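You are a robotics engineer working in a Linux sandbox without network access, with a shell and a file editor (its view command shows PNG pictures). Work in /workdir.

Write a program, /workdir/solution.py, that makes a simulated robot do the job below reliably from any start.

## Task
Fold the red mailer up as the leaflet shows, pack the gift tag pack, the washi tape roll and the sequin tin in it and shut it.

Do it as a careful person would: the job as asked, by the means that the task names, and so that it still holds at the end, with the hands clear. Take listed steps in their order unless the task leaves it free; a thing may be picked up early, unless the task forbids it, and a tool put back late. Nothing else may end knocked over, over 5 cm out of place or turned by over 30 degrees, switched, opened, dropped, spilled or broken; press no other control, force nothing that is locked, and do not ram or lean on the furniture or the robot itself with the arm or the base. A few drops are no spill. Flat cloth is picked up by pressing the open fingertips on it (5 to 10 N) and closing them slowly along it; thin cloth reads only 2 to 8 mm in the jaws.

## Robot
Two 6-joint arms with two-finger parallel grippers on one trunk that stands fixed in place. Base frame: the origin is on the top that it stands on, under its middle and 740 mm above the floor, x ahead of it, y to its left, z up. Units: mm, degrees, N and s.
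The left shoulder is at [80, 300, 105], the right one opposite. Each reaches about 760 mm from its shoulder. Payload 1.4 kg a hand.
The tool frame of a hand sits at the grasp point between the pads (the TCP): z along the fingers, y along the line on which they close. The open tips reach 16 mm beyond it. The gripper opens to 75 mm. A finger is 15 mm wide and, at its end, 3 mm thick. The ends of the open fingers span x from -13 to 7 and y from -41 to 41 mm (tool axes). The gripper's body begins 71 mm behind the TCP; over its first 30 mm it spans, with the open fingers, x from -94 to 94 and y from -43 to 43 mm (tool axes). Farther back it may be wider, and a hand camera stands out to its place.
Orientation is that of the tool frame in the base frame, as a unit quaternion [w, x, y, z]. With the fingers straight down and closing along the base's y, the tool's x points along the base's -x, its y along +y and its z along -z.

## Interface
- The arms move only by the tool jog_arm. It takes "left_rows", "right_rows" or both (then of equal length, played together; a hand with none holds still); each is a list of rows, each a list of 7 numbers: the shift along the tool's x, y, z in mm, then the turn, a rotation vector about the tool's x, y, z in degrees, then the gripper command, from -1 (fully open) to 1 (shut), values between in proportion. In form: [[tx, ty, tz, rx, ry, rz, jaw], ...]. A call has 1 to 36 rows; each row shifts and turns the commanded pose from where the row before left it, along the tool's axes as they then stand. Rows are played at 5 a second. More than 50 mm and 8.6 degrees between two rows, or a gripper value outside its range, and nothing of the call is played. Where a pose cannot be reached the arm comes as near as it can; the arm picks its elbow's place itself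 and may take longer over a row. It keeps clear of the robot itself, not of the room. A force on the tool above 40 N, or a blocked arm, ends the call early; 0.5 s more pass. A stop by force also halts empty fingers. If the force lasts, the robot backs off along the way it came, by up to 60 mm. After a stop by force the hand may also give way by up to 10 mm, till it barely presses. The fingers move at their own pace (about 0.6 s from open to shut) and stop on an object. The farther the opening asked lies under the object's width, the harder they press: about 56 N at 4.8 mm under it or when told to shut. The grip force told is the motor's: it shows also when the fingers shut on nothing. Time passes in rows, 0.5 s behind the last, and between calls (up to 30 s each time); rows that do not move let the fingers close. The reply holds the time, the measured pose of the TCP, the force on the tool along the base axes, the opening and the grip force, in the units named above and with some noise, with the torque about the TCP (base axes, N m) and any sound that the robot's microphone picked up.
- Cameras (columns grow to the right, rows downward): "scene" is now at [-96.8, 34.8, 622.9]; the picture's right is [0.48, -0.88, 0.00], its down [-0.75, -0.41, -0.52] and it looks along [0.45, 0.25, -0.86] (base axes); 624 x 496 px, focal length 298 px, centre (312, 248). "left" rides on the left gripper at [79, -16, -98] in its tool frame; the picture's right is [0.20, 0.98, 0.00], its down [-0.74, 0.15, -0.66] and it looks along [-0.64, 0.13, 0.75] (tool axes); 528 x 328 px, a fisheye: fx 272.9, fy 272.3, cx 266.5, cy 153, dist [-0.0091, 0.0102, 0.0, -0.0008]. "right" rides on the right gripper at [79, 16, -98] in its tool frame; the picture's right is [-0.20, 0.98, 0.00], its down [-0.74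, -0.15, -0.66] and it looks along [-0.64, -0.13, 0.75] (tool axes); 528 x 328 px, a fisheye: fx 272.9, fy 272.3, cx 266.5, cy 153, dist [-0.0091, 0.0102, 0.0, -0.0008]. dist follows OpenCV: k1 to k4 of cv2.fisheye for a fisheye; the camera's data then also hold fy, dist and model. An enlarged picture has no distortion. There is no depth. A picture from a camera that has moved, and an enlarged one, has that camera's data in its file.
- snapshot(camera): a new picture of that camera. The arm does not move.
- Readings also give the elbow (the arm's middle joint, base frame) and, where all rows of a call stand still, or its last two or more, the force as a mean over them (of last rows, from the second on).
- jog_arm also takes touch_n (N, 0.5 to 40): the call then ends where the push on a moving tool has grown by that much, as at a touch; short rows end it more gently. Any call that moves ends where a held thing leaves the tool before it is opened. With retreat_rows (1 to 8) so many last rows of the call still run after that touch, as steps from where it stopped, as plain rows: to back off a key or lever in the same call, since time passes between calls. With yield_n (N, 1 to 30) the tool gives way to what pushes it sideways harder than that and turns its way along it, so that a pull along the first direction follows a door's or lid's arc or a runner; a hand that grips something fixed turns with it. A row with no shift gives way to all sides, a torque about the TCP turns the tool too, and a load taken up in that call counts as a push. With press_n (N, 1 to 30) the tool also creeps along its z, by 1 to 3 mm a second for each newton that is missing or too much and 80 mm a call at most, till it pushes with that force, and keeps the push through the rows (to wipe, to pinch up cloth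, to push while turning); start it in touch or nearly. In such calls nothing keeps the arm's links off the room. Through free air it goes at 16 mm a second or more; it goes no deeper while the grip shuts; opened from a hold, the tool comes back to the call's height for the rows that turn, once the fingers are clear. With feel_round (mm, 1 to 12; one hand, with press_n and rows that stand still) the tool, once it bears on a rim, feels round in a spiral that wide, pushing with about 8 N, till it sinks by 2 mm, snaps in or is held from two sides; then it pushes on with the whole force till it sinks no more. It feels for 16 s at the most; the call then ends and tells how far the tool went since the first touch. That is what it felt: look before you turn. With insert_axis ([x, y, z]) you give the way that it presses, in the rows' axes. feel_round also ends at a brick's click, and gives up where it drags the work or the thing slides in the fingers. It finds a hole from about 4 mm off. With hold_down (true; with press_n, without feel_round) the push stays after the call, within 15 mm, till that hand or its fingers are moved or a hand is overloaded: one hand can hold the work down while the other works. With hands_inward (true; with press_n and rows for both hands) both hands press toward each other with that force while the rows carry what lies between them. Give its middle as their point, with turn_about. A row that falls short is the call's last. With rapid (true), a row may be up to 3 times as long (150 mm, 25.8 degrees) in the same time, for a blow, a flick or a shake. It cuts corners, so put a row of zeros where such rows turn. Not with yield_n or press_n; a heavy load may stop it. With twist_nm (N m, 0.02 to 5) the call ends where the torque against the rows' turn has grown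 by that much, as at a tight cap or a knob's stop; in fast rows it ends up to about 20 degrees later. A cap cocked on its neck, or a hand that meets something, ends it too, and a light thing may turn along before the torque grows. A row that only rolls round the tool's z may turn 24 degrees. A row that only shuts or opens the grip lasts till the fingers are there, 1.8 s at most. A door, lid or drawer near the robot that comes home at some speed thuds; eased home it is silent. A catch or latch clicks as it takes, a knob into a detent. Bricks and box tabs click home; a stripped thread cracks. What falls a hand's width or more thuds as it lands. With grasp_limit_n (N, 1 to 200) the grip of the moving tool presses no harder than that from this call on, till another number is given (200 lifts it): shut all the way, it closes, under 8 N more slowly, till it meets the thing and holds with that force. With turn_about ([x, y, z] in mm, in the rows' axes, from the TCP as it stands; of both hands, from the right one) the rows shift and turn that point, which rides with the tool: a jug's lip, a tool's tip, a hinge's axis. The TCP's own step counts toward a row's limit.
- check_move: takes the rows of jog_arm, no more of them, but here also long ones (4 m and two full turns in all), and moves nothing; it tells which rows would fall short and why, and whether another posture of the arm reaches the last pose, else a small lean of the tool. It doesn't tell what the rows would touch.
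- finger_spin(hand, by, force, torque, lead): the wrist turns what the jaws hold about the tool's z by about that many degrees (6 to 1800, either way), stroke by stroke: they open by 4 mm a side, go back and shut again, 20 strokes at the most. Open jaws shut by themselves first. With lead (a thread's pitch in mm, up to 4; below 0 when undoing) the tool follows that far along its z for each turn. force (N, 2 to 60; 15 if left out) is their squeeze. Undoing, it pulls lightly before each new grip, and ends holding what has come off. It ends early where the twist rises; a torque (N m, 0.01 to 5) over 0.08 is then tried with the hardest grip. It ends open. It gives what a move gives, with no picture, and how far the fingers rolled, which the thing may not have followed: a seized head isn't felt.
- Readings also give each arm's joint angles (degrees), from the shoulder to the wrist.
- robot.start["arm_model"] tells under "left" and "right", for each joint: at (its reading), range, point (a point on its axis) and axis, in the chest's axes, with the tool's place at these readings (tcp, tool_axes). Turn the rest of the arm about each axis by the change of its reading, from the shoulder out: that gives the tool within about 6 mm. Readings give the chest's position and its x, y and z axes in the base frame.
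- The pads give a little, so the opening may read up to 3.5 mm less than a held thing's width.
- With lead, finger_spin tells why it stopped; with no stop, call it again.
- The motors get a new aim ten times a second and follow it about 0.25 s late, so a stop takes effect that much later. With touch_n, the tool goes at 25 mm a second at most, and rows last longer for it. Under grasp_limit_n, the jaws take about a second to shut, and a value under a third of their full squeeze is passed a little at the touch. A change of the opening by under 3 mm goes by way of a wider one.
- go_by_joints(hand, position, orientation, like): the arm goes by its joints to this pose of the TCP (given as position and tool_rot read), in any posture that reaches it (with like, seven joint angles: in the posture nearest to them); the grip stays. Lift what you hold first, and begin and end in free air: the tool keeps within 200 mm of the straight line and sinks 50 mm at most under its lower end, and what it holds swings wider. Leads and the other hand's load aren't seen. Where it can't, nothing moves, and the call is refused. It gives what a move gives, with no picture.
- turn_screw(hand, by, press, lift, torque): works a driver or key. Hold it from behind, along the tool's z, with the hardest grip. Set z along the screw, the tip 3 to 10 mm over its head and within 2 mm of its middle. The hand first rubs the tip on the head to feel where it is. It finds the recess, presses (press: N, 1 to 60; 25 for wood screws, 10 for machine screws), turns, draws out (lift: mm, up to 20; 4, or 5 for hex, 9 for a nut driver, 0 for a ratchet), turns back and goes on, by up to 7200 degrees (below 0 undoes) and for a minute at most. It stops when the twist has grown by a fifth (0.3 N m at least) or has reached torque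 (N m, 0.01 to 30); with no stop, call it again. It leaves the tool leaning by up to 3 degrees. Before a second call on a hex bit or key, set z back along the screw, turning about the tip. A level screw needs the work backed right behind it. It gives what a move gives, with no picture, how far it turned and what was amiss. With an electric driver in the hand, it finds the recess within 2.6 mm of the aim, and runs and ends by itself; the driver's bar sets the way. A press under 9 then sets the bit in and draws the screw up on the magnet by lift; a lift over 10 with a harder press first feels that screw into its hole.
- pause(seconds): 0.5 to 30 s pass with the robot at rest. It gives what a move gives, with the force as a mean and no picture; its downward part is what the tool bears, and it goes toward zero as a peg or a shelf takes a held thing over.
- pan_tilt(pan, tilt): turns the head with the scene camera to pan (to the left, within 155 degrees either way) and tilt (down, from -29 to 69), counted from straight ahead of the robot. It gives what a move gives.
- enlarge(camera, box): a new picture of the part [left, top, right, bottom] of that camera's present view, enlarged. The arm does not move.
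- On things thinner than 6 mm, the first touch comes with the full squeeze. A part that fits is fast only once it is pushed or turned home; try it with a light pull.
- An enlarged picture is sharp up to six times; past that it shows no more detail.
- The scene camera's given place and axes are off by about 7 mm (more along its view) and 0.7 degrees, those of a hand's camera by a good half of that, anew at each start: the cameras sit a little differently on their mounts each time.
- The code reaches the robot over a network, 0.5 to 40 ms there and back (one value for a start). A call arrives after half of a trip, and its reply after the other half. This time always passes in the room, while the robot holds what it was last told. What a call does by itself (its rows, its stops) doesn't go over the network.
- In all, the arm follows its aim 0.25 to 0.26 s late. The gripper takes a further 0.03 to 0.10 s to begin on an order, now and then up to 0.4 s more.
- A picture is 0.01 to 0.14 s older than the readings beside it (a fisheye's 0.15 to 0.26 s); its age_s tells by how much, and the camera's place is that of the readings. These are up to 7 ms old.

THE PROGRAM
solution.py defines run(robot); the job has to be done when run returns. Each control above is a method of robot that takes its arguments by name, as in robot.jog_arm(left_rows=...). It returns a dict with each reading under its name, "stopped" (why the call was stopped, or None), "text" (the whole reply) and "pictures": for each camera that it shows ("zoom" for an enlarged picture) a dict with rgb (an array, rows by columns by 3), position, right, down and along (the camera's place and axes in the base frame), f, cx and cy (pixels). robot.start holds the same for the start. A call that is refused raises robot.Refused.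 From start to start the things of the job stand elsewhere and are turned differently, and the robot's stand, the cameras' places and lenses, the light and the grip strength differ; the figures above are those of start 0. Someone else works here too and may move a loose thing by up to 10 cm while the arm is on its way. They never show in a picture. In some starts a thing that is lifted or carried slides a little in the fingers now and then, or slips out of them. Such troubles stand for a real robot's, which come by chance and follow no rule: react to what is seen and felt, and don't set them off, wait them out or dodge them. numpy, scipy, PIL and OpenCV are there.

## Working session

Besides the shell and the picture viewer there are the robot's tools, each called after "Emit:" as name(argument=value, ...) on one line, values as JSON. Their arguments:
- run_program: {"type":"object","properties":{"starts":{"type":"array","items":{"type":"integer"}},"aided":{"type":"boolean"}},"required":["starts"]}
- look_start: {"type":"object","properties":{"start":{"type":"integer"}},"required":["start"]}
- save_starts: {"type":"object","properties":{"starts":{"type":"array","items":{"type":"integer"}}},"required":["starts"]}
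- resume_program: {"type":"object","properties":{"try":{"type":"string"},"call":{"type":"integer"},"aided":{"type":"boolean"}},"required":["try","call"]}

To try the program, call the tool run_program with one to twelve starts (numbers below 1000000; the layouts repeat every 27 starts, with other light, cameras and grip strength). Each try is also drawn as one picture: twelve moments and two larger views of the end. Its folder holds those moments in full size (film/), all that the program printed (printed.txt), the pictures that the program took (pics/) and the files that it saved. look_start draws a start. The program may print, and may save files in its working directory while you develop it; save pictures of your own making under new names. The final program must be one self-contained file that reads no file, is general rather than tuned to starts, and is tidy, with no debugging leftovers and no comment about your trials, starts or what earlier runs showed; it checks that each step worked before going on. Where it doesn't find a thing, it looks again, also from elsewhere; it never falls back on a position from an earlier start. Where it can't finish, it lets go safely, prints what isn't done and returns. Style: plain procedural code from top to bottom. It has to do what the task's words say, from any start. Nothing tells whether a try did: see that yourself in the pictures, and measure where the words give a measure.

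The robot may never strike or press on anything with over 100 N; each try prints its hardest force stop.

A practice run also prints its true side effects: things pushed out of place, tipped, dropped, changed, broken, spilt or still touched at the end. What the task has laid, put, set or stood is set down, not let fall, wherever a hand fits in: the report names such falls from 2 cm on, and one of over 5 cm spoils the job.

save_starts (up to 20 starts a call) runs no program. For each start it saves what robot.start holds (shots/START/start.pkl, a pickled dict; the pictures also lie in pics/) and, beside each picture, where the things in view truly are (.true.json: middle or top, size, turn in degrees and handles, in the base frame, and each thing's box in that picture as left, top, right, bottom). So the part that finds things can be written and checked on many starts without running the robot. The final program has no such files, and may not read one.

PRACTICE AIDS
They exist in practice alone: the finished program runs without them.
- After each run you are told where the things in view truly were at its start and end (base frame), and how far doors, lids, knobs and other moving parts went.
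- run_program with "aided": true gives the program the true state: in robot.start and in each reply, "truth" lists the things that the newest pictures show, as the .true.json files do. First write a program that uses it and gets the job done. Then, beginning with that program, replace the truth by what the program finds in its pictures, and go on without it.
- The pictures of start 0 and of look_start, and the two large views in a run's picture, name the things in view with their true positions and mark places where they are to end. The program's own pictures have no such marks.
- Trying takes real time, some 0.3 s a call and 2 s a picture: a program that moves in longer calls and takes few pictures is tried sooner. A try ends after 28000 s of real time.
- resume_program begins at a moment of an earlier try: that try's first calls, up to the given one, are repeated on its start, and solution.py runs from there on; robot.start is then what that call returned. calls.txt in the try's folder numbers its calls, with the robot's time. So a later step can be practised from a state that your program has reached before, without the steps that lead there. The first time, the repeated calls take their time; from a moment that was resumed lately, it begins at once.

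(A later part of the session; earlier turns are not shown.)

```bash
cd /workdir; sed -n 330,641p my/ops.py
```

```text
def facing_crease(box, hand, tilt):
    ey = axes(box)[1]
    return frame(lean(-ey, tilt), tool(hand, over_crease(box, hand, 260, 5), lean(-ey, 55), UP)[:, 0])


def lift_lid(box, hand):
    pad = pad_of(facing_crease(box, hand, 55), UP, 40)
    below = lambda r, z, tilt: pose_at(hand, over_crease(box, hand, r, 0) + z * UP, facing_crease(box, hand, tilt), None, pad)
    swing(hand, *below(258, 40, 58), jaw=jaw_for(40))
    level = np.clip(58 * np.sin(np.radians(box['tuck'])) - 4, 9, 16)
    move(hand, [below(258, level, 60)])
    settle(hand, tries=1)
    st(hand, 'level', pad)
    move(hand, [below(222, level + 2, 62)], step=8)
    st(hand, 'under', pad); expect(0, 'under', lid=8)

    def at(back, lid, tuck):
        p = on({**box, 'back': back, 'lid': lid, 'tuck': tuck}, 'tuck', 15 * SIDE[hand], 280)
        return pose_at(hand, p, facing_crease(box, hand, 90 - back - lid - tuck))

    move(hand, [at(4, 8, 14)], step=12)
    grip(hand, 1, 3)
    st(hand, 'pinched'); expect(0, 'pinched', back=5, lid=15, tuck=6)
    for back, lid, tuck in [(25, 12, 0), (50, 10, -5), (75, 8, -22)]:
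        move(hand, [at(back - short, lid, tuck) for short in (14, 7, 0)], step=20)
        st(hand, 'arc'); expect(0, 'arc', back=back, lid=lid, tuck=tuck)
    move(hand, [at(60, 10, -12), at(48, 10, -5), at(35, 10, 0)], step=20)
    grip(hand, jaw_for(30), 2)
    back_off(hand, 45)
    st(hand, 'off'); expect(0, 'off', back=38, lid=8, tuck=0)


def crease_back(box, hand):
    def at(r, angle, tilt, aside=0, newtons=0):
        R = turn(UP, SIDE[hand] * aside) @ facing_crease(box, hand, tilt)
        return pose_at(hand, over_crease(box, hand, r, angle), R, newtons * fold({**box, 'back': angle})['back'][0][:, 2])

    move(hand, [at(280, 20, 62, 5), at(265, 12, 66, 10), at(215, 13, 70, 15)], step=25, jaw=1)
    st(hand, 'low'); expect(0, 'low', back=25, lid=0)
    move(hand, [at(205, 35, 78, 20), at(195, 54, 80, 20)], step=20)
    st(hand, 'lifted'); expect(0, 'lifted', back=54)
    move(hand, [at(140, 54, 80, 20), at(90, 52, 76, 18), at(54, 50, 70, 12)], step=15)
    st(hand, 'down'); expect(0, 'down', back=52)
    for angle, tilt, newtons in [(70, 64, 5), (90, 60, 5), (115, 55, 6), (135, 48, 7), (147, 42, 9)] + [(156, 38, 12)] * (VARIANT() % 2):
        move(hand, [at(48, angle, tilt, 0, newtons)], step=8)
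        st(hand, 'over'); expect(0, 'over', back=angle, lid=5)
    for _ in range(1 + VARIANT() // 2): wait(30); st(hand, 'dwell')
    move(hand, [at(52, 115, 52), at(55, 85, 58), at(75, 55, 60), at(140, 30, 55)], step=15)
    st(hand, 'free'); expect(0, 'free', back=80)


def inside(box, x, y, z):
    return on(box, 'floor', x, y, z)


def grasp_for(hand, p, yaw, tilt):
    out = unit((p - BASE[hand]) * [1, 1, 0])
    ways = [turn(UP, a) @ out for a in range(-90, 91, 15)] if yaw is None else [turn(UP, yaw + a)[:, 0] for a in (0, 180)]

    def merit(R):
        P = pose_at(hand, p, R)[0]
        camera = P + R @ [79, 0, -98] - BASE[hand]
        return min(ik(hand, P, R)[1], ik(hand, P - 85 * R[:, 2], R)[1], (np.hypot(*camera[:2]) - 100) / 2, 15) + 2 * R[:, 2] @ out

    return max((frame(lean(d, t), -d) for d in ways for t in (tilt, tilt - 10)), key=merit)


def hover(hand, name, p, yaw, tilt):
    for _ in range(3):
        reach(hand, p, grasp_for(hand, p, yaw, tilt), -1, 85)
        wait(0.5)
        view, before = snap(hand), p
        score, p, yaw = locate_item(view, name, p[:2] - 130, p[:2] + 130)
        keep('hover', hand, view, name=name); say('HOVER', name, '%.2f' % score, p, yaw, true_item(name))
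        if score < 0.5:
            break
        if np.linalg.norm(p - before) < 15:
            return p, grasp_for(hand, p, yaw, tilt)
    raise Setback(f'the {name} is not under the hand')


def holding(hand):
    width = S['last'][hand + '_width']
    if not 38 < width < 58 and not DRY:
        raise Setback('nothing in the fingers')
    return width


def pick(hand, p, R):
    move(hand, [pose_at(hand, p + 22 * UP, R)])
    settle(hand, tries=1)
    move(hand, [pose_at(hand, p - 4 * UP, R)], step=7)
    say('down', tip_of(hand), force(hand))
    move(hand, [pose_at(hand, np.r_[p[:2], tip_of(hand)[2] + 3], R)])
    grip(hand, 1, 5, grasp_limit_n=20)
    say('gripped', tip_of(hand), S['last'][hand + '_width'])
    holding(hand)
    S['load', hand] = True
    move(hand, [pose_at(hand, p + 32 * UP, R)], step=15)


def placing(box, hand, x, y, z, tilt):
    ey = axes(box)[1]
    return pose_at(hand, inside(box, -SIDE[hand] * x, y, z), frame(lean(ey, tilt), -ey))


def place(box, hand, x, y, tilt):
    at = lambda x, y, z, more=0: placing(box, hand, x, y, z, tilt + more)
    over = min(y, 0) - 25
    swing(hand, *at(190, over, 42))
    holding(hand); expect(0, 'beside')
    move(hand, [at(175, over, 95), at(x, over, 95)])
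    expect(0, 'above')
    move(hand, [at(x, y - 5, 75, 4)])
    settle(hand, tries=1)
    holding(hand); expect(0, 'above')
    move(hand, [at(x, y, 28)], step=15)
    settle(hand, tries=1); st(hand, 'low')
    move(hand, [at(x, y, 3)], step=6)
    st(hand, 'down')
    del S['load', hand]
    grip(hand, jaw_for(S['last'][hand + '_width'] + 12 if S['last'][hand + '_width'] > 38 else 60), grasp_limit_n=200)
    expect(0, 'open')
    move(hand, [at(x, y, 30), at(x, y - 3, 52)], step=10)


def nudge(box, hand, y, tilt):
    at = lambda x, z: placing(box, hand, x, y, z, tilt)
    move(hand, [at(-20, 50)], step=10, jaw=1)
    settle(hand, tries=1)
    move(hand, [at(-20, 15)], step=8)
    st(hand, 'before'); expect(0, 'before')
    move(hand, [at(19, 15)], step=6)
    settle(hand, tries=1)
    st(hand, 'nudged'); expect(0, 'nudged')
    move(hand, [at(8, 16), at(8, 52)], step=10)


def withdraw(box, hand):
    P, R = S['cmd'][hand]
    ex, ey = axes(box)
    P = P + 25 * UP - 8 * ey
    out = P + 25 * UP - (20 + max(0, (P - inside(box, 0, 0, 0)) @ ey)) * ey
    move(hand, [(P, R), (out, R), (out - SIDE[hand] * 190 * ex, R)])


def hold_box(box, hand, goal):
    ex, ey = axes(box)
    m = -SIDE[hand]
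    p = inside(box, 45 * m, -63, 42)
    R = tool(hand, p, lean(-m * ex, 32), ey)
    swing(hand, *pose_at(hand, inside(box, 220 * m, -85, 105), R), jaw=jaw_for(50))
    move(hand, [pose_at(hand, inside(box, 80 * m, -68, 100), R)])
    move(hand, [pose_at(hand, p, R)], step=15)
    settle(hand, tries=1)
    grip(hand, 1, grasp_limit_n=200)
    S['held', hand] = p, R
    bring(box, hand, goal)


def bring(box, hand, goal):
    p, R = inside(goal, -45 * SIDE[hand], -63, 42), turn(UP, goal['yaw'] - box['yaw']) @ S['held', hand][1]
    move(hand, [pose_at(hand, p + 2 * UP, R)], step=15)
    settle(hand, tries=1)
    move(hand, [pose_at(hand, p, R, -8 * UP)] * 2, step=10)
    S['held', hand] = p, R
    st(hand, 'held'); expect(0, 'held', **goal)


def wing_spot(box, hand, angle, r, off=0):
    m = -SIDE[hand]
    return on({**box, ('wing', m): angle}, ('wing', m), m * (87 + r), 192, -off)


def bend_wings(box):
    ex = axes(box)[0]
    now = {h: box.get(('wing', -SIDE[h]), 0) for h in BASE}

    def at(hand, angle, r=30):
        R = turn(UP, SIDE[hand] * angle) @ frame(lean(SIDE[hand] * ex, 55), -UP)
        return pose_at(hand, wing_spot(box, hand, angle, r, -1.5), R)

    play({h: joint_path(h, *at(h, now[h], 100)) for h in BASE}, dict.fromkeys(BASE, jaw_for(56)))
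    both(lambda h: at(h, now[h]), step=20)
    settle_both()
    st('left', 'astride'); expect(0, 'astride')
    both(*[S['cmd'].get] * 4, jaw=1, grasp_limit_n=25)
    st('left', 'pinched'); st('right', '')
    for goal in (dict(left=122, right=35), dict(left=56, right=122), dict(left=58, right=58)):
        both(*[lambda h, t=t: at(h, now[h] + t * (goal[h] - now[h])) for t in np.linspace(0, 1, 11)[1:]], step=15)
        now = goal
        st('left', 'bent'); st('right', ''); expect(0, 'bent', wing_m=now['left'], wing_p=now['right'])
    both(*[S['cmd'].get] * 2, jaw=jaw_for(40), grasp_limit_n=200)
    both(lambda h: at(h, now[h], 85), lambda h: at(h, 20, 125))
    st('left', 'free'); expect(0, 'free')


def crease_wings(box):
    ex, ey = axes(box)
    R = {h: frame(lean(SIDE[h] * ex, 72), -UP) for h in BASE}
    start = {h: box.get(('wing', -SIDE[h]), 0) for h in BASE}

    def at(hand, angle, r, gap, newtons=0, off=0):
        return pose_at(hand, wing_spot(box, hand, angle, r) - off * SIDE[hand] * ex, R[hand], newtons * SIDE[hand] * ex, pad_of(R[hand], ey, gap))

    tips = lambda tag, gap: [st(h, tag, pad_of(R[h], ey, gap)) for h in BASE]
    play({h: joint_path(h, *at(h, start[h], 38, 62, 0, 45)) for h in BASE}, dict.fromkeys(BASE, jaw_for(62)))
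    both(lambda h: at(h, start[h], 38, 62, 0, 16), step=15)
    settle_both()
    tips('by', 62); expect(0, 'by')
    for angles in [(75, 90), (100, 112)]:
        both(*[lambda h, a=a: at(h, a, 38, 62, 3) for a in angles], step=6)
        tips('pushed', 62); expect(0, 'pushed', wing_m=angles[-1], wing_p=angles[-1])
    for angle, gap in [(130, 42), (146, 30), (162, 18)]:
        both(*[lambda h: at(h, angle, 41, gap, 3)] * 3, step=6, jaw=jaw_for(gap), grasp_limit_n=14)
        tips('over', gap); expect(0, 'over', wing_m=angle, wing_p=angle)
    wait(4); tips('4s', gap)
    for angle, r, gap in [(150, 40, 24), (136, 38, 31), (118, 34, 35)]:
        both(*[lambda h: at(h, angle, r, gap)] * 2, step=6, jaw=jaw_for(gap), grasp_limit_n=200)
        tips('easing', gap)
    both(lambda h: at(h, 90, 30, gap), lambda h: at(h, 90, 30, gap, 0, 14), step=5)
    tips('eased', gap)
    both(lambda h: at(h, 90, 30, gap, 0, 70), step=20)
    tips('free', gap); expect(0, 'free', wing_m=92, wing_p=92)


def fold_tuck(box, hand):
    m = -SIDE[hand]
    ex, ey = axes(box)
    p = on(box, 'tuck', 55 * m, 278)
    R = frame(lean(-m * ex, 66), -UP)

    def at(lid, tuck, F=None):
        shape = {**box, 'lid': lid, 'tuck': tuck}
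        return pose_at(hand, on(shape, 'tuck', 55 * m, 278), turn(ex, box['back'] + lid + tuck - 90) @ R, F)

    reach(hand, p, R, jaw_for(60), 60)
    move(hand, [pose_at(hand, p, R)], step=15)
    settle(hand, tries=1)
    grip(hand, 1)
    st(hand, 'pinched'); expect(0, 'pinched')
    for group in [[(-4, 15), (-8, 30), (-12, 50)], [(-16, 70), (-20, 90), (-22, 104)]]:
        move(hand, [at(*a) for a in group], step=10)
        st(hand, 'tuck'); expect(0, 'tuck', lid=group[-1][0], tuck=group[-1][1])
    wait(5); st(hand, '5s')
    move(hand, [at(-12, 80), at(0, 52)], step=12)
    grip(hand, jaw_for(40)); back_off(hand, 60)
    st(hand, 'free'); expect(0, 'free', lid=0, tuck=50)


def pointing(way, azimuth, tilt, roll):
    d = turn(UP, azimuth) @ way
    return frame(lean(d, tilt), turn(lean(d, tilt), roll) @ -d)


def back_stop(box, hand):
    ex, ey = axes(box)
    m = -SIDE[hand]
    R = pointing(-m * ex, 35 * m, 63, 50 * m)
    at = lambda x, y, z, F=None: pose_at(hand, inside(box, m * x, y, z), R, F)
    swing(hand, *at(115, 105, 55), jaw=1)
    expect(0, 'beside')
    move(hand, [at(46, 84, 38)])
    settle(hand, tries=1)
    move(hand, [at(46, 63 + 38 * np.cos(np.radians(box['back'])), 38)], step=6)
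    st(hand, 'behind'); expect(0, 'behind')


def shut(box, hand):
    s = SIDE[hand]
    ex, ey = axes(box)
    leant = lambda tilt, aside: turn(ex, tilt) @ frame(lean(s * ex, aside), -s * ex)

    x, y, _ = inside(box, 0, 38 * np.cos(np.radians(box['back'])), 0)
    square = {**box, 'x': x, 'y': y, 'back': 90}

    def astride(lid, tuck, tilt, aside, widest):
        shape, R = {**(box if lid < 8 else square), 'lid': lid, 'tuck': tuck}, leant(tilt, aside)
        p, n = on(shape, 'tuck', 40 * s, 289 if tuck < 100 else 284, -2), fold(shape)['lid'][0][:, 2]
        gap = min(widest, (on(shape, 'lid', 0, 200, 0) - p) @ n / (turn(ex, tilt) @ ey @ n))
        return pose_at(hand, p, R, fold(shape)['tuck'][0][:, 2], pad_of(R, ey, widest if tuck < 100 else gap)), widest if tuck < 100 else gap

    def on_lid(lid, tilt, gap, newtons, off=0):
        R = leant(tilt, 10)
        return pose_at(hand, on({**square, 'lid': lid}, 'lid', 35 * s, 208, -off), R, -newtons * UP, pad_of(R, -ey, gap))

    (P, R), gap = astride(box['lid'], box['tuck'], 12, 42, 60)
    swing(hand, P + 25 * UP - 125 * s * ex, R, jaw=jaw_for(gap))
    move(hand, [(P + 25 * UP, R), (P + 12 * UP, R)])
    settle(hand, tries=1)
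    st(hand, 'over'); expect(0, 'over')
    for shape in [(10, 66, 10, 38, 60), (24, 70, 8, 32, 60), (38, 72, 10, 26, 60), (38, 95, 10, 24, 52), (38, 122, 10, 22, 60),
                  (50, 124, 21, 14, 60), (61, 124, 30, 10, 60)]:
        pose, gap = astride(*shape)
        move(hand, [pose, pose], step=5, jaw=jaw_for(gap))
        if shape[0] in (24, 50):
            settle(hand, tries=1)
        st(hand, 'lower', pad_of(pose[1], ey, gap)); expect(0, 'lower', back=90, lid=shape[0], tuck=shape[1])
    for lid, tilt, gap in [(70, 30, 40), (76, 18, 42), (80, 5, 58), (84, 0, 72)]:
        move(hand, [on_lid(lid, tilt, gap, 3)] * 2, step=5, jaw=jaw_for(gap))
        st(hand, 'enter', pad_of(R, -ey, gap)); expect(0, 'enter', lid=lid, tuck=98)
    move(hand, [on_lid(91, 0, gap, 10)], step=5)
    st(hand, 'shut', pad_of(R, -ey, gap)); expect(0, 'shut', lid=90, tuck=90)
    wait(4)
    move(hand, [on_lid(90, 0, gap, 0), on_lid(90, 0, gap, 0, 25)], step=10)
    st(hand, 'off')
    at = lambda y, z, newtons=0: pose_at(hand, inside(square, 40 * s, y, z), leant(35, 10), newtons * ey)
    move(hand, [at(-88, 95)], jaw=1)
    move(hand, [at(-88, 48)], step=20)
    move(hand, [at(-62, 48, 2)] * 3, step=6)
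    st(hand, 'squared'); expect(0, 'squared')
    move(hand, [at(-85, 48), at(-95, 125)], step=20)
```

```bash
cd /workdir; cat my/vis.py
```

```text
MOUNT = {'left': (np.array([78.55, -16.3, -97.7]), rotation([-34.38, -27.93, 74.68])),
         'right': (np.array([78.55, 16.3, -97.7]), rotation([-29.52, -36.23, 96.78]))}
VIEWPOINTS = [(230, -40, 80, -50, 0, -90), (190, 10, 90, -80, 50, -120), (200, 160, 110, -90, 60, -120), (220, 150, 100, -110, 60, -110),
              (230, 210, 130, -80, 30, 30), (220, 80, 90, -20, 40, 120), (190, 40, 70, -60, 0, 110)]


def outline_table():
    polygons = [outline[:, :2].astype('f4') for *_, outline in PANELS.values()]
    rows, fences = [], np.zeros((len(polygons), 8, 3))
    for i, V in enumerate(polygons):
        for j, (a, b) in enumerate(zip(V, np.roll(V, -1, 0))):
            length = np.linalg.norm(b - a)
            n = np.array([(b - a)[1], (a - b)[0]]) / length
            n *= np.sign(n @ (a - V.mean(0)))
            fences[i, j] = *n, -n @ a
            for t in np.arange(4, length - 3, 5):
                p = a + (b - a) * t / length
                cut = all(cv2.pointPolygonTest(W, tuple(map(float, p + n)), False) < 0 for W in polygons)
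                rows.append([i, *p, 1.5, *n, 0, cut])
    rows = np.array(rows)
    return rows[:, 0].astype(int), rows[:, 1:4], rows[:, 4:7], rows[:, 7] > 0, fences


OWNER, RIM, OUTWARD, CUT, FENCES = outline_table()


def mounted(hand, P, R, error):
    return P + R @ (MOUNT[hand][0] + error[12:15]), R @ rotation(error[15:]) @ MOUNT[hand][1]


def shifted(picture, error):
    R = np.column_stack([picture[k] for k in ('right', 'down', 'along')])
    return picture['position'] + R @ error[:3], R @ rotation(error[3:])


def project(view, points, pose=None):
    t, R = pose or view['pose']
    d = (np.atleast_2d(points) - t) @ R
    if 'dist' in view:
        r = np.hypot(d[:, 0], d[:, 1]) + 1e-9
        angle = np.minimum(np.arctan2(r, d[:, 2]), 1.6)
        scale = angle * np.polyval([*view['dist'][::-1], 1], angle ** 2) / r
    else:
        scale = 1 / np.maximum(d[:, 2], 30)
    return d[:, :2] * scale[:, None] * [view['f'], view.get('fy', view['f'])] + [view['cx'], view['cy']]


def arm_cover(view, hands):
    limbs = [([0, 0, 0], [0, 0, 10], 52), ([0, 0, 0], [-110, 0, 330], 24)]
    for hand in hands:
        P, R = measured(hand)
        (base, shoulder, elbow, wrist, W, _), joint_axes = chain(hand, ik(hand, P, R)[0])[2:]
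        half, upper = S['last'][hand + '_width'] / 2, unit(elbow - shoulder)
        limbs += [(base, shoulder, 52), (shoulder, elbow, 55), (elbow, elbow + 70 * upper, 66), (elbow + 45 * upper, wrist, 54),
                  (wrist, W, 58), (W, W + 80 * R[:, 2], 48), (W, W + 70 * joint_axes[4], 45)]
        parts = [([-65, 0, -82], [-20, 0, -82], 55), ([-20, 0, -118], MOUNT[hand][0], 14), (MOUNT[hand][0], MOUNT[hand][0], 32)]
        parts += [([x, s * (half + 14), -62], [0, s * half, 10], 16) for s in (1, -1) for x in (-85, -60, -35, -5)]
        limbs += [(P + R @ a, P + R @ b, radius) for a, b, radius in parts]
    cover = np.zeros(view['rgb'].shape[:2], 'u1')
    for a, b, radius in limbs:
        points = np.linspace(a, b, 10)
        for (u, v), depth in zip(np.clip(project(view, points), -9999, 9999), np.linalg.norm(points - view['pose'][0], axis=1)):
            cv2.circle(cover, (int(u), int(v)), int(1.1 * radius * view['f'] / depth), 1, -1)
    return cover > 0


def prepare(picture, camera):
    view = dict(picture)
    rgb = view['rgb'].astype('f4')
    view['redness'] = (rgb[..., 0] - np.maximum(rgb[..., 1], rgb[..., 2])) / (rgb[..., 0] + rgb[..., 1] + 10)
    if camera in BASE:
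        view['q'] = sagged(camera, ik(camera, *reading(camera))[0])
        view['pose'] = mounted(camera, *measured(camera), S['error'][camera])
        hidden = (cv2.blur(rgb[..., 0], (3, 3)) < 85) | arm_cover(view, [OTHER[camera]])
    else:
        view['pose'] = shifted(picture, S['error']['scene'])
        hidden = arm_cover(view, BASE)
    red = cv2.blur(view['redness'], (3, 3)) > 0.27
    view['hidden'] = hidden & ~red
    view['vote'] = np.where(red, 1, np.where(hidden, 0, -1)).astype('f4')
    return view


def snap(camera):
    return prepare(S['robot'].snapshot(camera=camera)['pictures'][camera], camera)


def head(pan, tilt):
    note(S['robot'].pan_tilt(pan=float(pan), tilt=float(tilt)))
    S['scene'] = snap('scene')
    return S['scene']


def close_up(points, margin):
    H, W = S['scene']['rgb'].shape[:2]
    uv = project(S['scene'], points)
    half = min(max(np.ptp(uv[:, 0]) / 2 + margin, (np.ptp(uv[:, 1]) / 2 + margin) * W / H), W / 2 - 1) * np.array([1, H / W])
    middle = np.clip((uv.min(0) + uv.max(0)) / 2, half, [W, H] - half)
    reply = S['robot'].enlarge(camera='scene', box=[int(v) for v in (*(middle - half), *(middle + half))])
    return prepare(reply['pictures']['zoom'], 'scene')


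def frames(box):
    return [np.array(part) for part in zip(*fold(box).values())]


def rim_points(box, local=RIM, owner=OWNER):
    R, t = frames(box)
    return np.einsum('nij,nj->ni', R[owner], local) + t[owner]


def first_hit(box, eye, points):
    R, t = frames(box)
    origin = np.einsum('pj,pji->pi', eye - t, R)
    rays = (points - eye) @ R
    k = (1.5 - origin[:, None, 2]) / (rays[..., 2] + 1e-9)
    hit = origin[:, None, :] + k[..., None] * rays
    hit[..., 2] = 1
    return np.where((hit @ FENCES.transpose(0, 2, 1) <= 0).all(2) & (k > 0), k, np.inf)


def visible_rim(view, box):
    R, t = frames(box)
    eye = view['pose'][0]
    sight = eye - rim_points(box)
    distance = np.linalg.norm(sight, axis=1)
    sight = np.einsum('nj,nji->ni', sight / distance[:, None], R[OWNER])
    local = RIM + 1.5 * np.sign(sight[:, 2:]) * UP
    P, beyond, ahead = (rim_points(box, local + d) for d in (0, OUTWARD, np.cross(UP, OUTWARD)))
    uv = project(view, P)
    along = project(view, ahead) - uv
    normal = along[:, ::-1] * [1, -1] / (np.linalg.norm(along, axis=1)[:, None] + 1e-9)
    normal *= np.sign(((project(view, beyond) - uv) * normal).sum(1))[:, None]
    aside = normal @ view['pose'][1][:, :2].T
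    hits = first_hit(box, eye, P)
    hits[OWNER, np.arange(len(P))] = np.inf
    in_front = (hits.min(0) - 1) * distance > -1
    clear = np.isinf(first_hit(box, eye, P + 3 * aside).min(0)) & np.isinf(first_hit(box, eye, P + 8 * aside).min(0))
    cut_shows = CUT & ((sight * OUTWARD).sum(1) > 0.45) & (box.get('back', 0) > 45)
    framed = (uv > 4).all(1) & (uv < np.array(view['rgb'].shape[1::-1]) - 5).all(1)
    keep = in_front & framed & (clear | cut_shows) & (abs(sight[:, 2]) > 0.08)
    return local[keep], OWNER[keep], uv[keep], normal[keep]


def edge_profile(view, uv, normal, reach):
    steps = np.arange(-reach - 2, reach + 2.1, 0.5)
    along = normal[:, ::-1] * [1, -1]
    sample = lambda image, q: map_coordinates(image, [q[..., 1], q[..., 0]], order=1, cval=np.nan, output='f4')
    q = uv[:, None] + steps[:, None] * normal[:, None]
    redness = sum(sample(view['redness'], q + d * along[:, None]) for d in (-2, 0, 2)) / 3
    hidden = sample(view['hidden'].astype('f4'), q + 1.5 * normal[:, None])[:, 4:-4] != 0
    drop = np.nan_to_num(np.minimum(redness[:, 1:-7], 0.6) - redness[:, 7:-1]) * (redness[:, :-8] > 0.28)
    return steps[4:-4], np.where(hidden, 0, np.maximum(drop, 0)), hidden


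def match_edges(view, box, reach):
    local, owner, uv, normal = visible_rim(view, box)
    steps, drop, hidden = edge_profile(view, uv, normal, reach)
    best = np.argmax(np.minimum(drop, 0.3) + 0.2 * drop - 0.003 * abs(steps), 1)
    found = drop[np.arange(len(best)), best] > 0.14
    weight = drop ** 3 * (abs(steps - steps[best, None]) <= 2) + 1e-12
    offset = weight @ steps / weight.sum(1)
    return dict(local=local[found], owner=owner[found], at=(uv + offset[:, None] * normal)[found], normal=normal[found],
                offset=offset[found], expected=(~hidden[:, len(steps) // 2]).sum())


def edge_errors(view, match, box, pose=None):
    return ((project(view, rim_points(box, match['local'], match['owner']), pose) - match['at']) * match['normal']).sum(1)


def locate_blank(view):
    cell, corner = 6, np.array([-260, -760])
    X, Y = np.meshgrid(np.arange(180) * cell + corner[0], np.arange(254) * cell + corner[1])
    uv = project(view, np.stack([X, Y, 0 * X + 3], -1).reshape(-1, 3)).reshape(*X.shape, 2).astype('f4')
    votes = cv2.remap(view['vote'], uv, None, cv2.INTER_LINEAR)
    results = []
    for yaw in range(0, 360, 4):
        shape = np.zeros((109, 109), 'u1')
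        for *_, outline in PANELS.values():
            cv2.fillConvexPoly(shape, np.round(16 * ((outline @ turn(UP, yaw).T)[:, :2] / cell + 54)).astype('i4'), 1, shift=4)
        pattern = 1.5 * shape - 0.5 * cv2.dilate(shape, np.ones((7, 7)))
        _, score, _, (i, j) = cv2.minMaxLoc(cv2.matchTemplate(votes, pattern.astype('f4'), cv2.TM_CCORR))
        results.append((score / shape.sum(), corner[0] + (i + 54) * cell, corner[1] + (j + 54) * cell, yaw))
    score, x, y, yaw = max(results)
    return score, dict(x=float(x), y=float(y), yaw=float(yaw))


def fit_edges(view, box, spread, reaches):
    keys = list(spread)
    prior, scale = np.array([box.get(k, 0.) for k in keys]), np.array(list(spread.values()), float)
    for reach in reaches:
        match = match_edges(view, box, reach)

        def errors(values):
            e = edge_errors(view, match, {**box, **dict(zip(keys, values))})
            return np.r_[e / (1 + (6 * e / reach) ** 2) ** 0.3, 3 * (values - prior) / scale]

        box = {**box, **dict(zip(keys, least_squares(errors, [box.get(k, 0.) for k in keys], ftol=1e-3).x))}
    match = match_edges(view, box, 3)
    return box, 2 * (abs(match['offset']) < 2).sum() - match['expected']


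def silhouettes(view, boxes, shrink):
    H, W = view['vote'].shape
    corners = [np.einsum('nij,kj->nki', R, PANELS[name][3]) + t[:, None] for name, (R, t) in fold(boxes).items()]
    corners = [np.round(16 * (project(view, c.reshape(-1, 3)) + 0.5) / shrink - 8).astype('i4').reshape(len(c), -1, 2) for c in corners]
    for polygons in zip(*corners):
        mask = np.zeros((H // shrink, W // shrink), 'u1')
        for polygon in polygons:
            cv2.fillConvexPoly(mask, polygon, 1, shift=4)
        yield mask


def fit_region(view, prior, spread, count=60, rounds=24):
    keys, random = list(spread), np.random.default_rng(0)
    centre, scale = np.array([prior.get(k, 0.) for k in keys]), np.array(list(spread.values()), float)
    votes = cv2.resize(view['vote'], None, fx=0.5, fy=0.5, interpolation=cv2.INTER_AREA)
    per_square_mm = (view['f'] / 2 / np.linalg.norm(view['pose'][0] - [prior['x'], prior['y'], 40])) ** 2
    mean, covariance = np.zeros(len(keys)), 1.5 * np.eye(len(keys))
    for _ in range(rounds):
        z = random.multivariate_normal(mean, covariance, count)
        masks = silhouettes(view, {**prior, **dict(zip(keys, (centre + z * scale).T))}, 2)
        score = np.array([votes[mask > 0].sum() for mask in masks]) / per_square_mm - 40 * np.log1p(z ** 2).sum(1)
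        best = z[np.argsort(-score)[:count // 5]]
        mean, covariance = best.mean(0), 0.55 * covariance + 0.45 * (best - mean).T @ (best - mean) / len(best)
    return np.sort(score)[-count // 5:].mean(), {**prior, **dict(zip(keys, centre + mean * scale))}


def best_fit(view, priors, spread):
    fits = []
    for prior in priors:
        overlap, box = fit_region(view, prior, spread)
        box, edges = fit_edges(view, box, spread, (6, 4, 3))
        fits.append((overlap + 25 * edges + 300 * (prior is priors[0]), box))
    return max(fits, key=lambda fit: fit[0])[1]


def misfit(view, box):
    mask = next(silhouettes(view, {**box, **{k: np.array([box[k]]) for k in ('x', 'y', 'yaw')}}, 1))
    inward, outward = (cv2.distanceTransform(m, cv2.DIST_L2, 3) for m in (mask, 1 - mask))
    mm = view['f'] / np.linalg.norm(view['pose'][0] - [box['x'], box['y'], 40])
    missing, extra = (view['vote'] < 0) & (inward > 3 * mm) & (inward < 14 * mm), (view['vote'] > 0) & (outward > 3 * mm) & (outward < 14 * mm)
    return sum(cv2.morphologyEx(part.astype('u1'), cv2.MORPH_OPEN, np.ones((int(4 * mm),) * 2)).sum() for part in (missing, extra)) / mm ** 2


def fit_camera(view, box):
    t, R = view['pose']
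    moved = lambda x: (t + x[:3], rotation(x[3:]) @ R)
    x = np.zeros(6)
    for reach in (36, 24, 14, 8, 4, 3):
        match = match_edges({**view, 'pose': moved(x)}, box, reach)
        errors = lambda x: np.r_[edge_errors(view, match, box, moved(x)), x[:3] / (8 if reach > 20 else 40), x[3:] / 6]
        x = least_squares(errors, x, loss='cauchy', f_scale=max(0.7, reach / 6), ftol=1e-3).x
    good = abs(edge_errors(view, match, box, moved(x))) < 1.2
    return {k: match[k][good] for k in ('local', 'owner', 'at', 'normal')} if good.sum() > max(30, 0.55 * match['expected']) else None


FINGER_ENDS = np.array([[5, -39, 15.5], [5, 39, 15.5]])


def finger_ends(hand, views):
    image = np.percentile([view['rgb'][..., 0] for view in views], 60, axis=0).astype('f4')
    ends = []
    for u, v in project(views[0], FINGER_ENDS, MOUNT[hand]).astype(int) - [35, 32]:
        patch = cv2.resize(image[v:v + 80, u:u + 70], None, fx=4, fy=4, interpolation=cv2.INTER_CUBIC)
        dark = patch < (np.percentile(patch, 5) + np.median(patch[:60])) / 2
        _, labels, stats, _ = cv2.connectedComponentsWithStats(dark.astype('u1'))
        rows, columns = np.nonzero(labels == 1 + np.argmax(stats[1:, 4]))
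        ends.append([u + columns[rows < rows.min() + 10].mean() / 4 - 0.4, v + rows.min() / 4 - 0.5])
    return np.array(ends)


def solve_errors(box, scene, pictures):
    scene_match = fit_camera(scene, box)
    matches = {hand: [(view, m) for view in views for m in [fit_camera(view, box)] if m] for hand, views in pictures.items()}
    if scene_match is None or min(map(len, matches.values())) < 4:
        return None
    ends = {hand: finger_ends(hand, views) for hand, views in pictures.items()}
    split = lambda x: ({**box, 'x': x[0], 'y': x[1], 'yaw': x[2]}, dict(scene=x[3:9], left=x[9:27], right=x[27:]))
    weighed = lambda e: e / np.sqrt(len(e) / 20)

    def errors(x):
        trial, error = split(x)
        parts = [2 * weighed(edge_errors(scene, scene_match, trial, shifted(scene, error['scene']))), error['scene'] / [7, 7, 12, 0.7, 0.7, 0.7]]
        for hand in BASE:
            e = error[hand]
            parts += [weighed(edge_errors(view, m, trial, mounted(hand, *corrected(hand, view['q'], e), e))) for view, m in matches[hand]]
            parts += [(e - USUAL_ERROR) / ERROR_SPREAD, 1.5 * (project(pictures[hand][0], FINGER_ENDS, mounted(hand, np.zeros(3), np.eye(3), e)) - ends[hand]).ravel()]
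        return np.concatenate(parts)

    result = least_squares(errors, np.r_[box['x'], box['y'], box['yaw'], np.zeros(6), USUAL_ERROR, USUAL_ERROR], loss='soft_l1', f_scale=2, ftol=1e-4)
    say('calibrated', [len(m) for m in matches.values()], round(result.cost))
    return split(result.x)


def top_face(name, yaw, cell):
    grid = np.arange(-48 // cell, 48 // cell + 1) * cell
    x, y, _ = np.moveaxis(np.dstack([*np.meshgrid(grid, grid), np.zeros((len(grid),) * 2)]) @ turn(UP, yaw), 2, 0)
    r = np.hypot(x, y)
    layers = {'gift tag pack': [((abs(x) < 39) & (abs(y) < 24), (190, 145, 95)), ((abs(x - 26) < 8) & (abs(y + 3) < 10), (155, 118, 82)),
                                ((x > -32) & (x < 13.5) & (abs(y) < 14) & (abs(y) < 22 - 1.3 * x + 0.1), (235, 230, 210)),
                                ((y > -9) & (abs(x + 14) < 3.6 - 0.32 * y), (85, 120, 70))],
              'washi tape roll': [(r < 22.5, (205, 105, 125)), (r < 16.5, (190, 165, 160)), (r < 14.5, (75, 75, 65))],
              'sequin tin': [(r < 24.5, (175, 172, 165)), (r < 21, (60, 85, 160)), (r < 10, (95, 115, 170))]}[name]
    face = np.zeros((*r.shape, 3), 'f4')
    for region, colour in layers:
        face[region] = colour
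    return face, layers[0][0].astype('f4')


def tints(rgb):
    r, g, b = np.moveaxis(np.log(rgb.astype('f4') + 12), 2, 0)
    return np.dstack([(r + g + b) / 3, 1.5 * (r - g), 1.5 * (b - g)])


def match_item(view, name, low, high, cell, yaws, top):
    X, Y = np.meshgrid(*(np.arange(a - 48, b + 49, cell) for a, b in zip(low, high)))
    uv = project(view, np.stack([X, Y, 0 * X + top], -1).reshape(-1, 3)).reshape(*X.shape, 2).astype('f4')
    image = tints(cv2.remap(view['rgb'], uv, None, cv2.INTER_LINEAR))
    channels, energy = cv2.split(image), (image ** 2).sum(2)
    results = []
    for yaw in yaws:
        face, mask = top_face(name, yaw, cell)
        face, weight = tints(face), mask / mask.sum()
        usual = np.tensordot(weight, face, 2)
        pattern = (face - usual) * weight[..., None]
        contrast = (pattern * (face - usual)).sum()
        mean = np.dstack([cv2.matchTemplate(c, weight, cv2.TM_CCORR) for c in channels])
        spread = np.maximum(cv2.matchTemplate(energy, weight, cv2.TM_CCORR) - (mean ** 2).sum(2), 0.3 * contrast)
        score = cv2.matchTemplate(image, pattern, cv2.TM_CCORR) / np.sqrt(spread * contrast) - 0.4 * ((mean - usual)[..., 1:] ** 2).sum(2)
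        _, best, _, (i, j) = cv2.minMaxLoc(score)
        results.append((best, low[0] + i * cell, low[1] + j * cell, yaw))
    return max(results)


def locate_item(view, name, low, high, top=22):
    oblong = name == 'gift tag pack'
    score, x, y, yaw = match_item(view, name, low, high, 3, range(0, 360 if oblong else 1, 12), top)
    score, x, y, yaw = match_item(view, name, (x - 6, y - 6), (x + 6, y + 6), 1, yaw + np.arange(-8, 9, 2) * oblong, top)
    return score, np.array([x, y, top - 13.]), yaw if oblong else None
```

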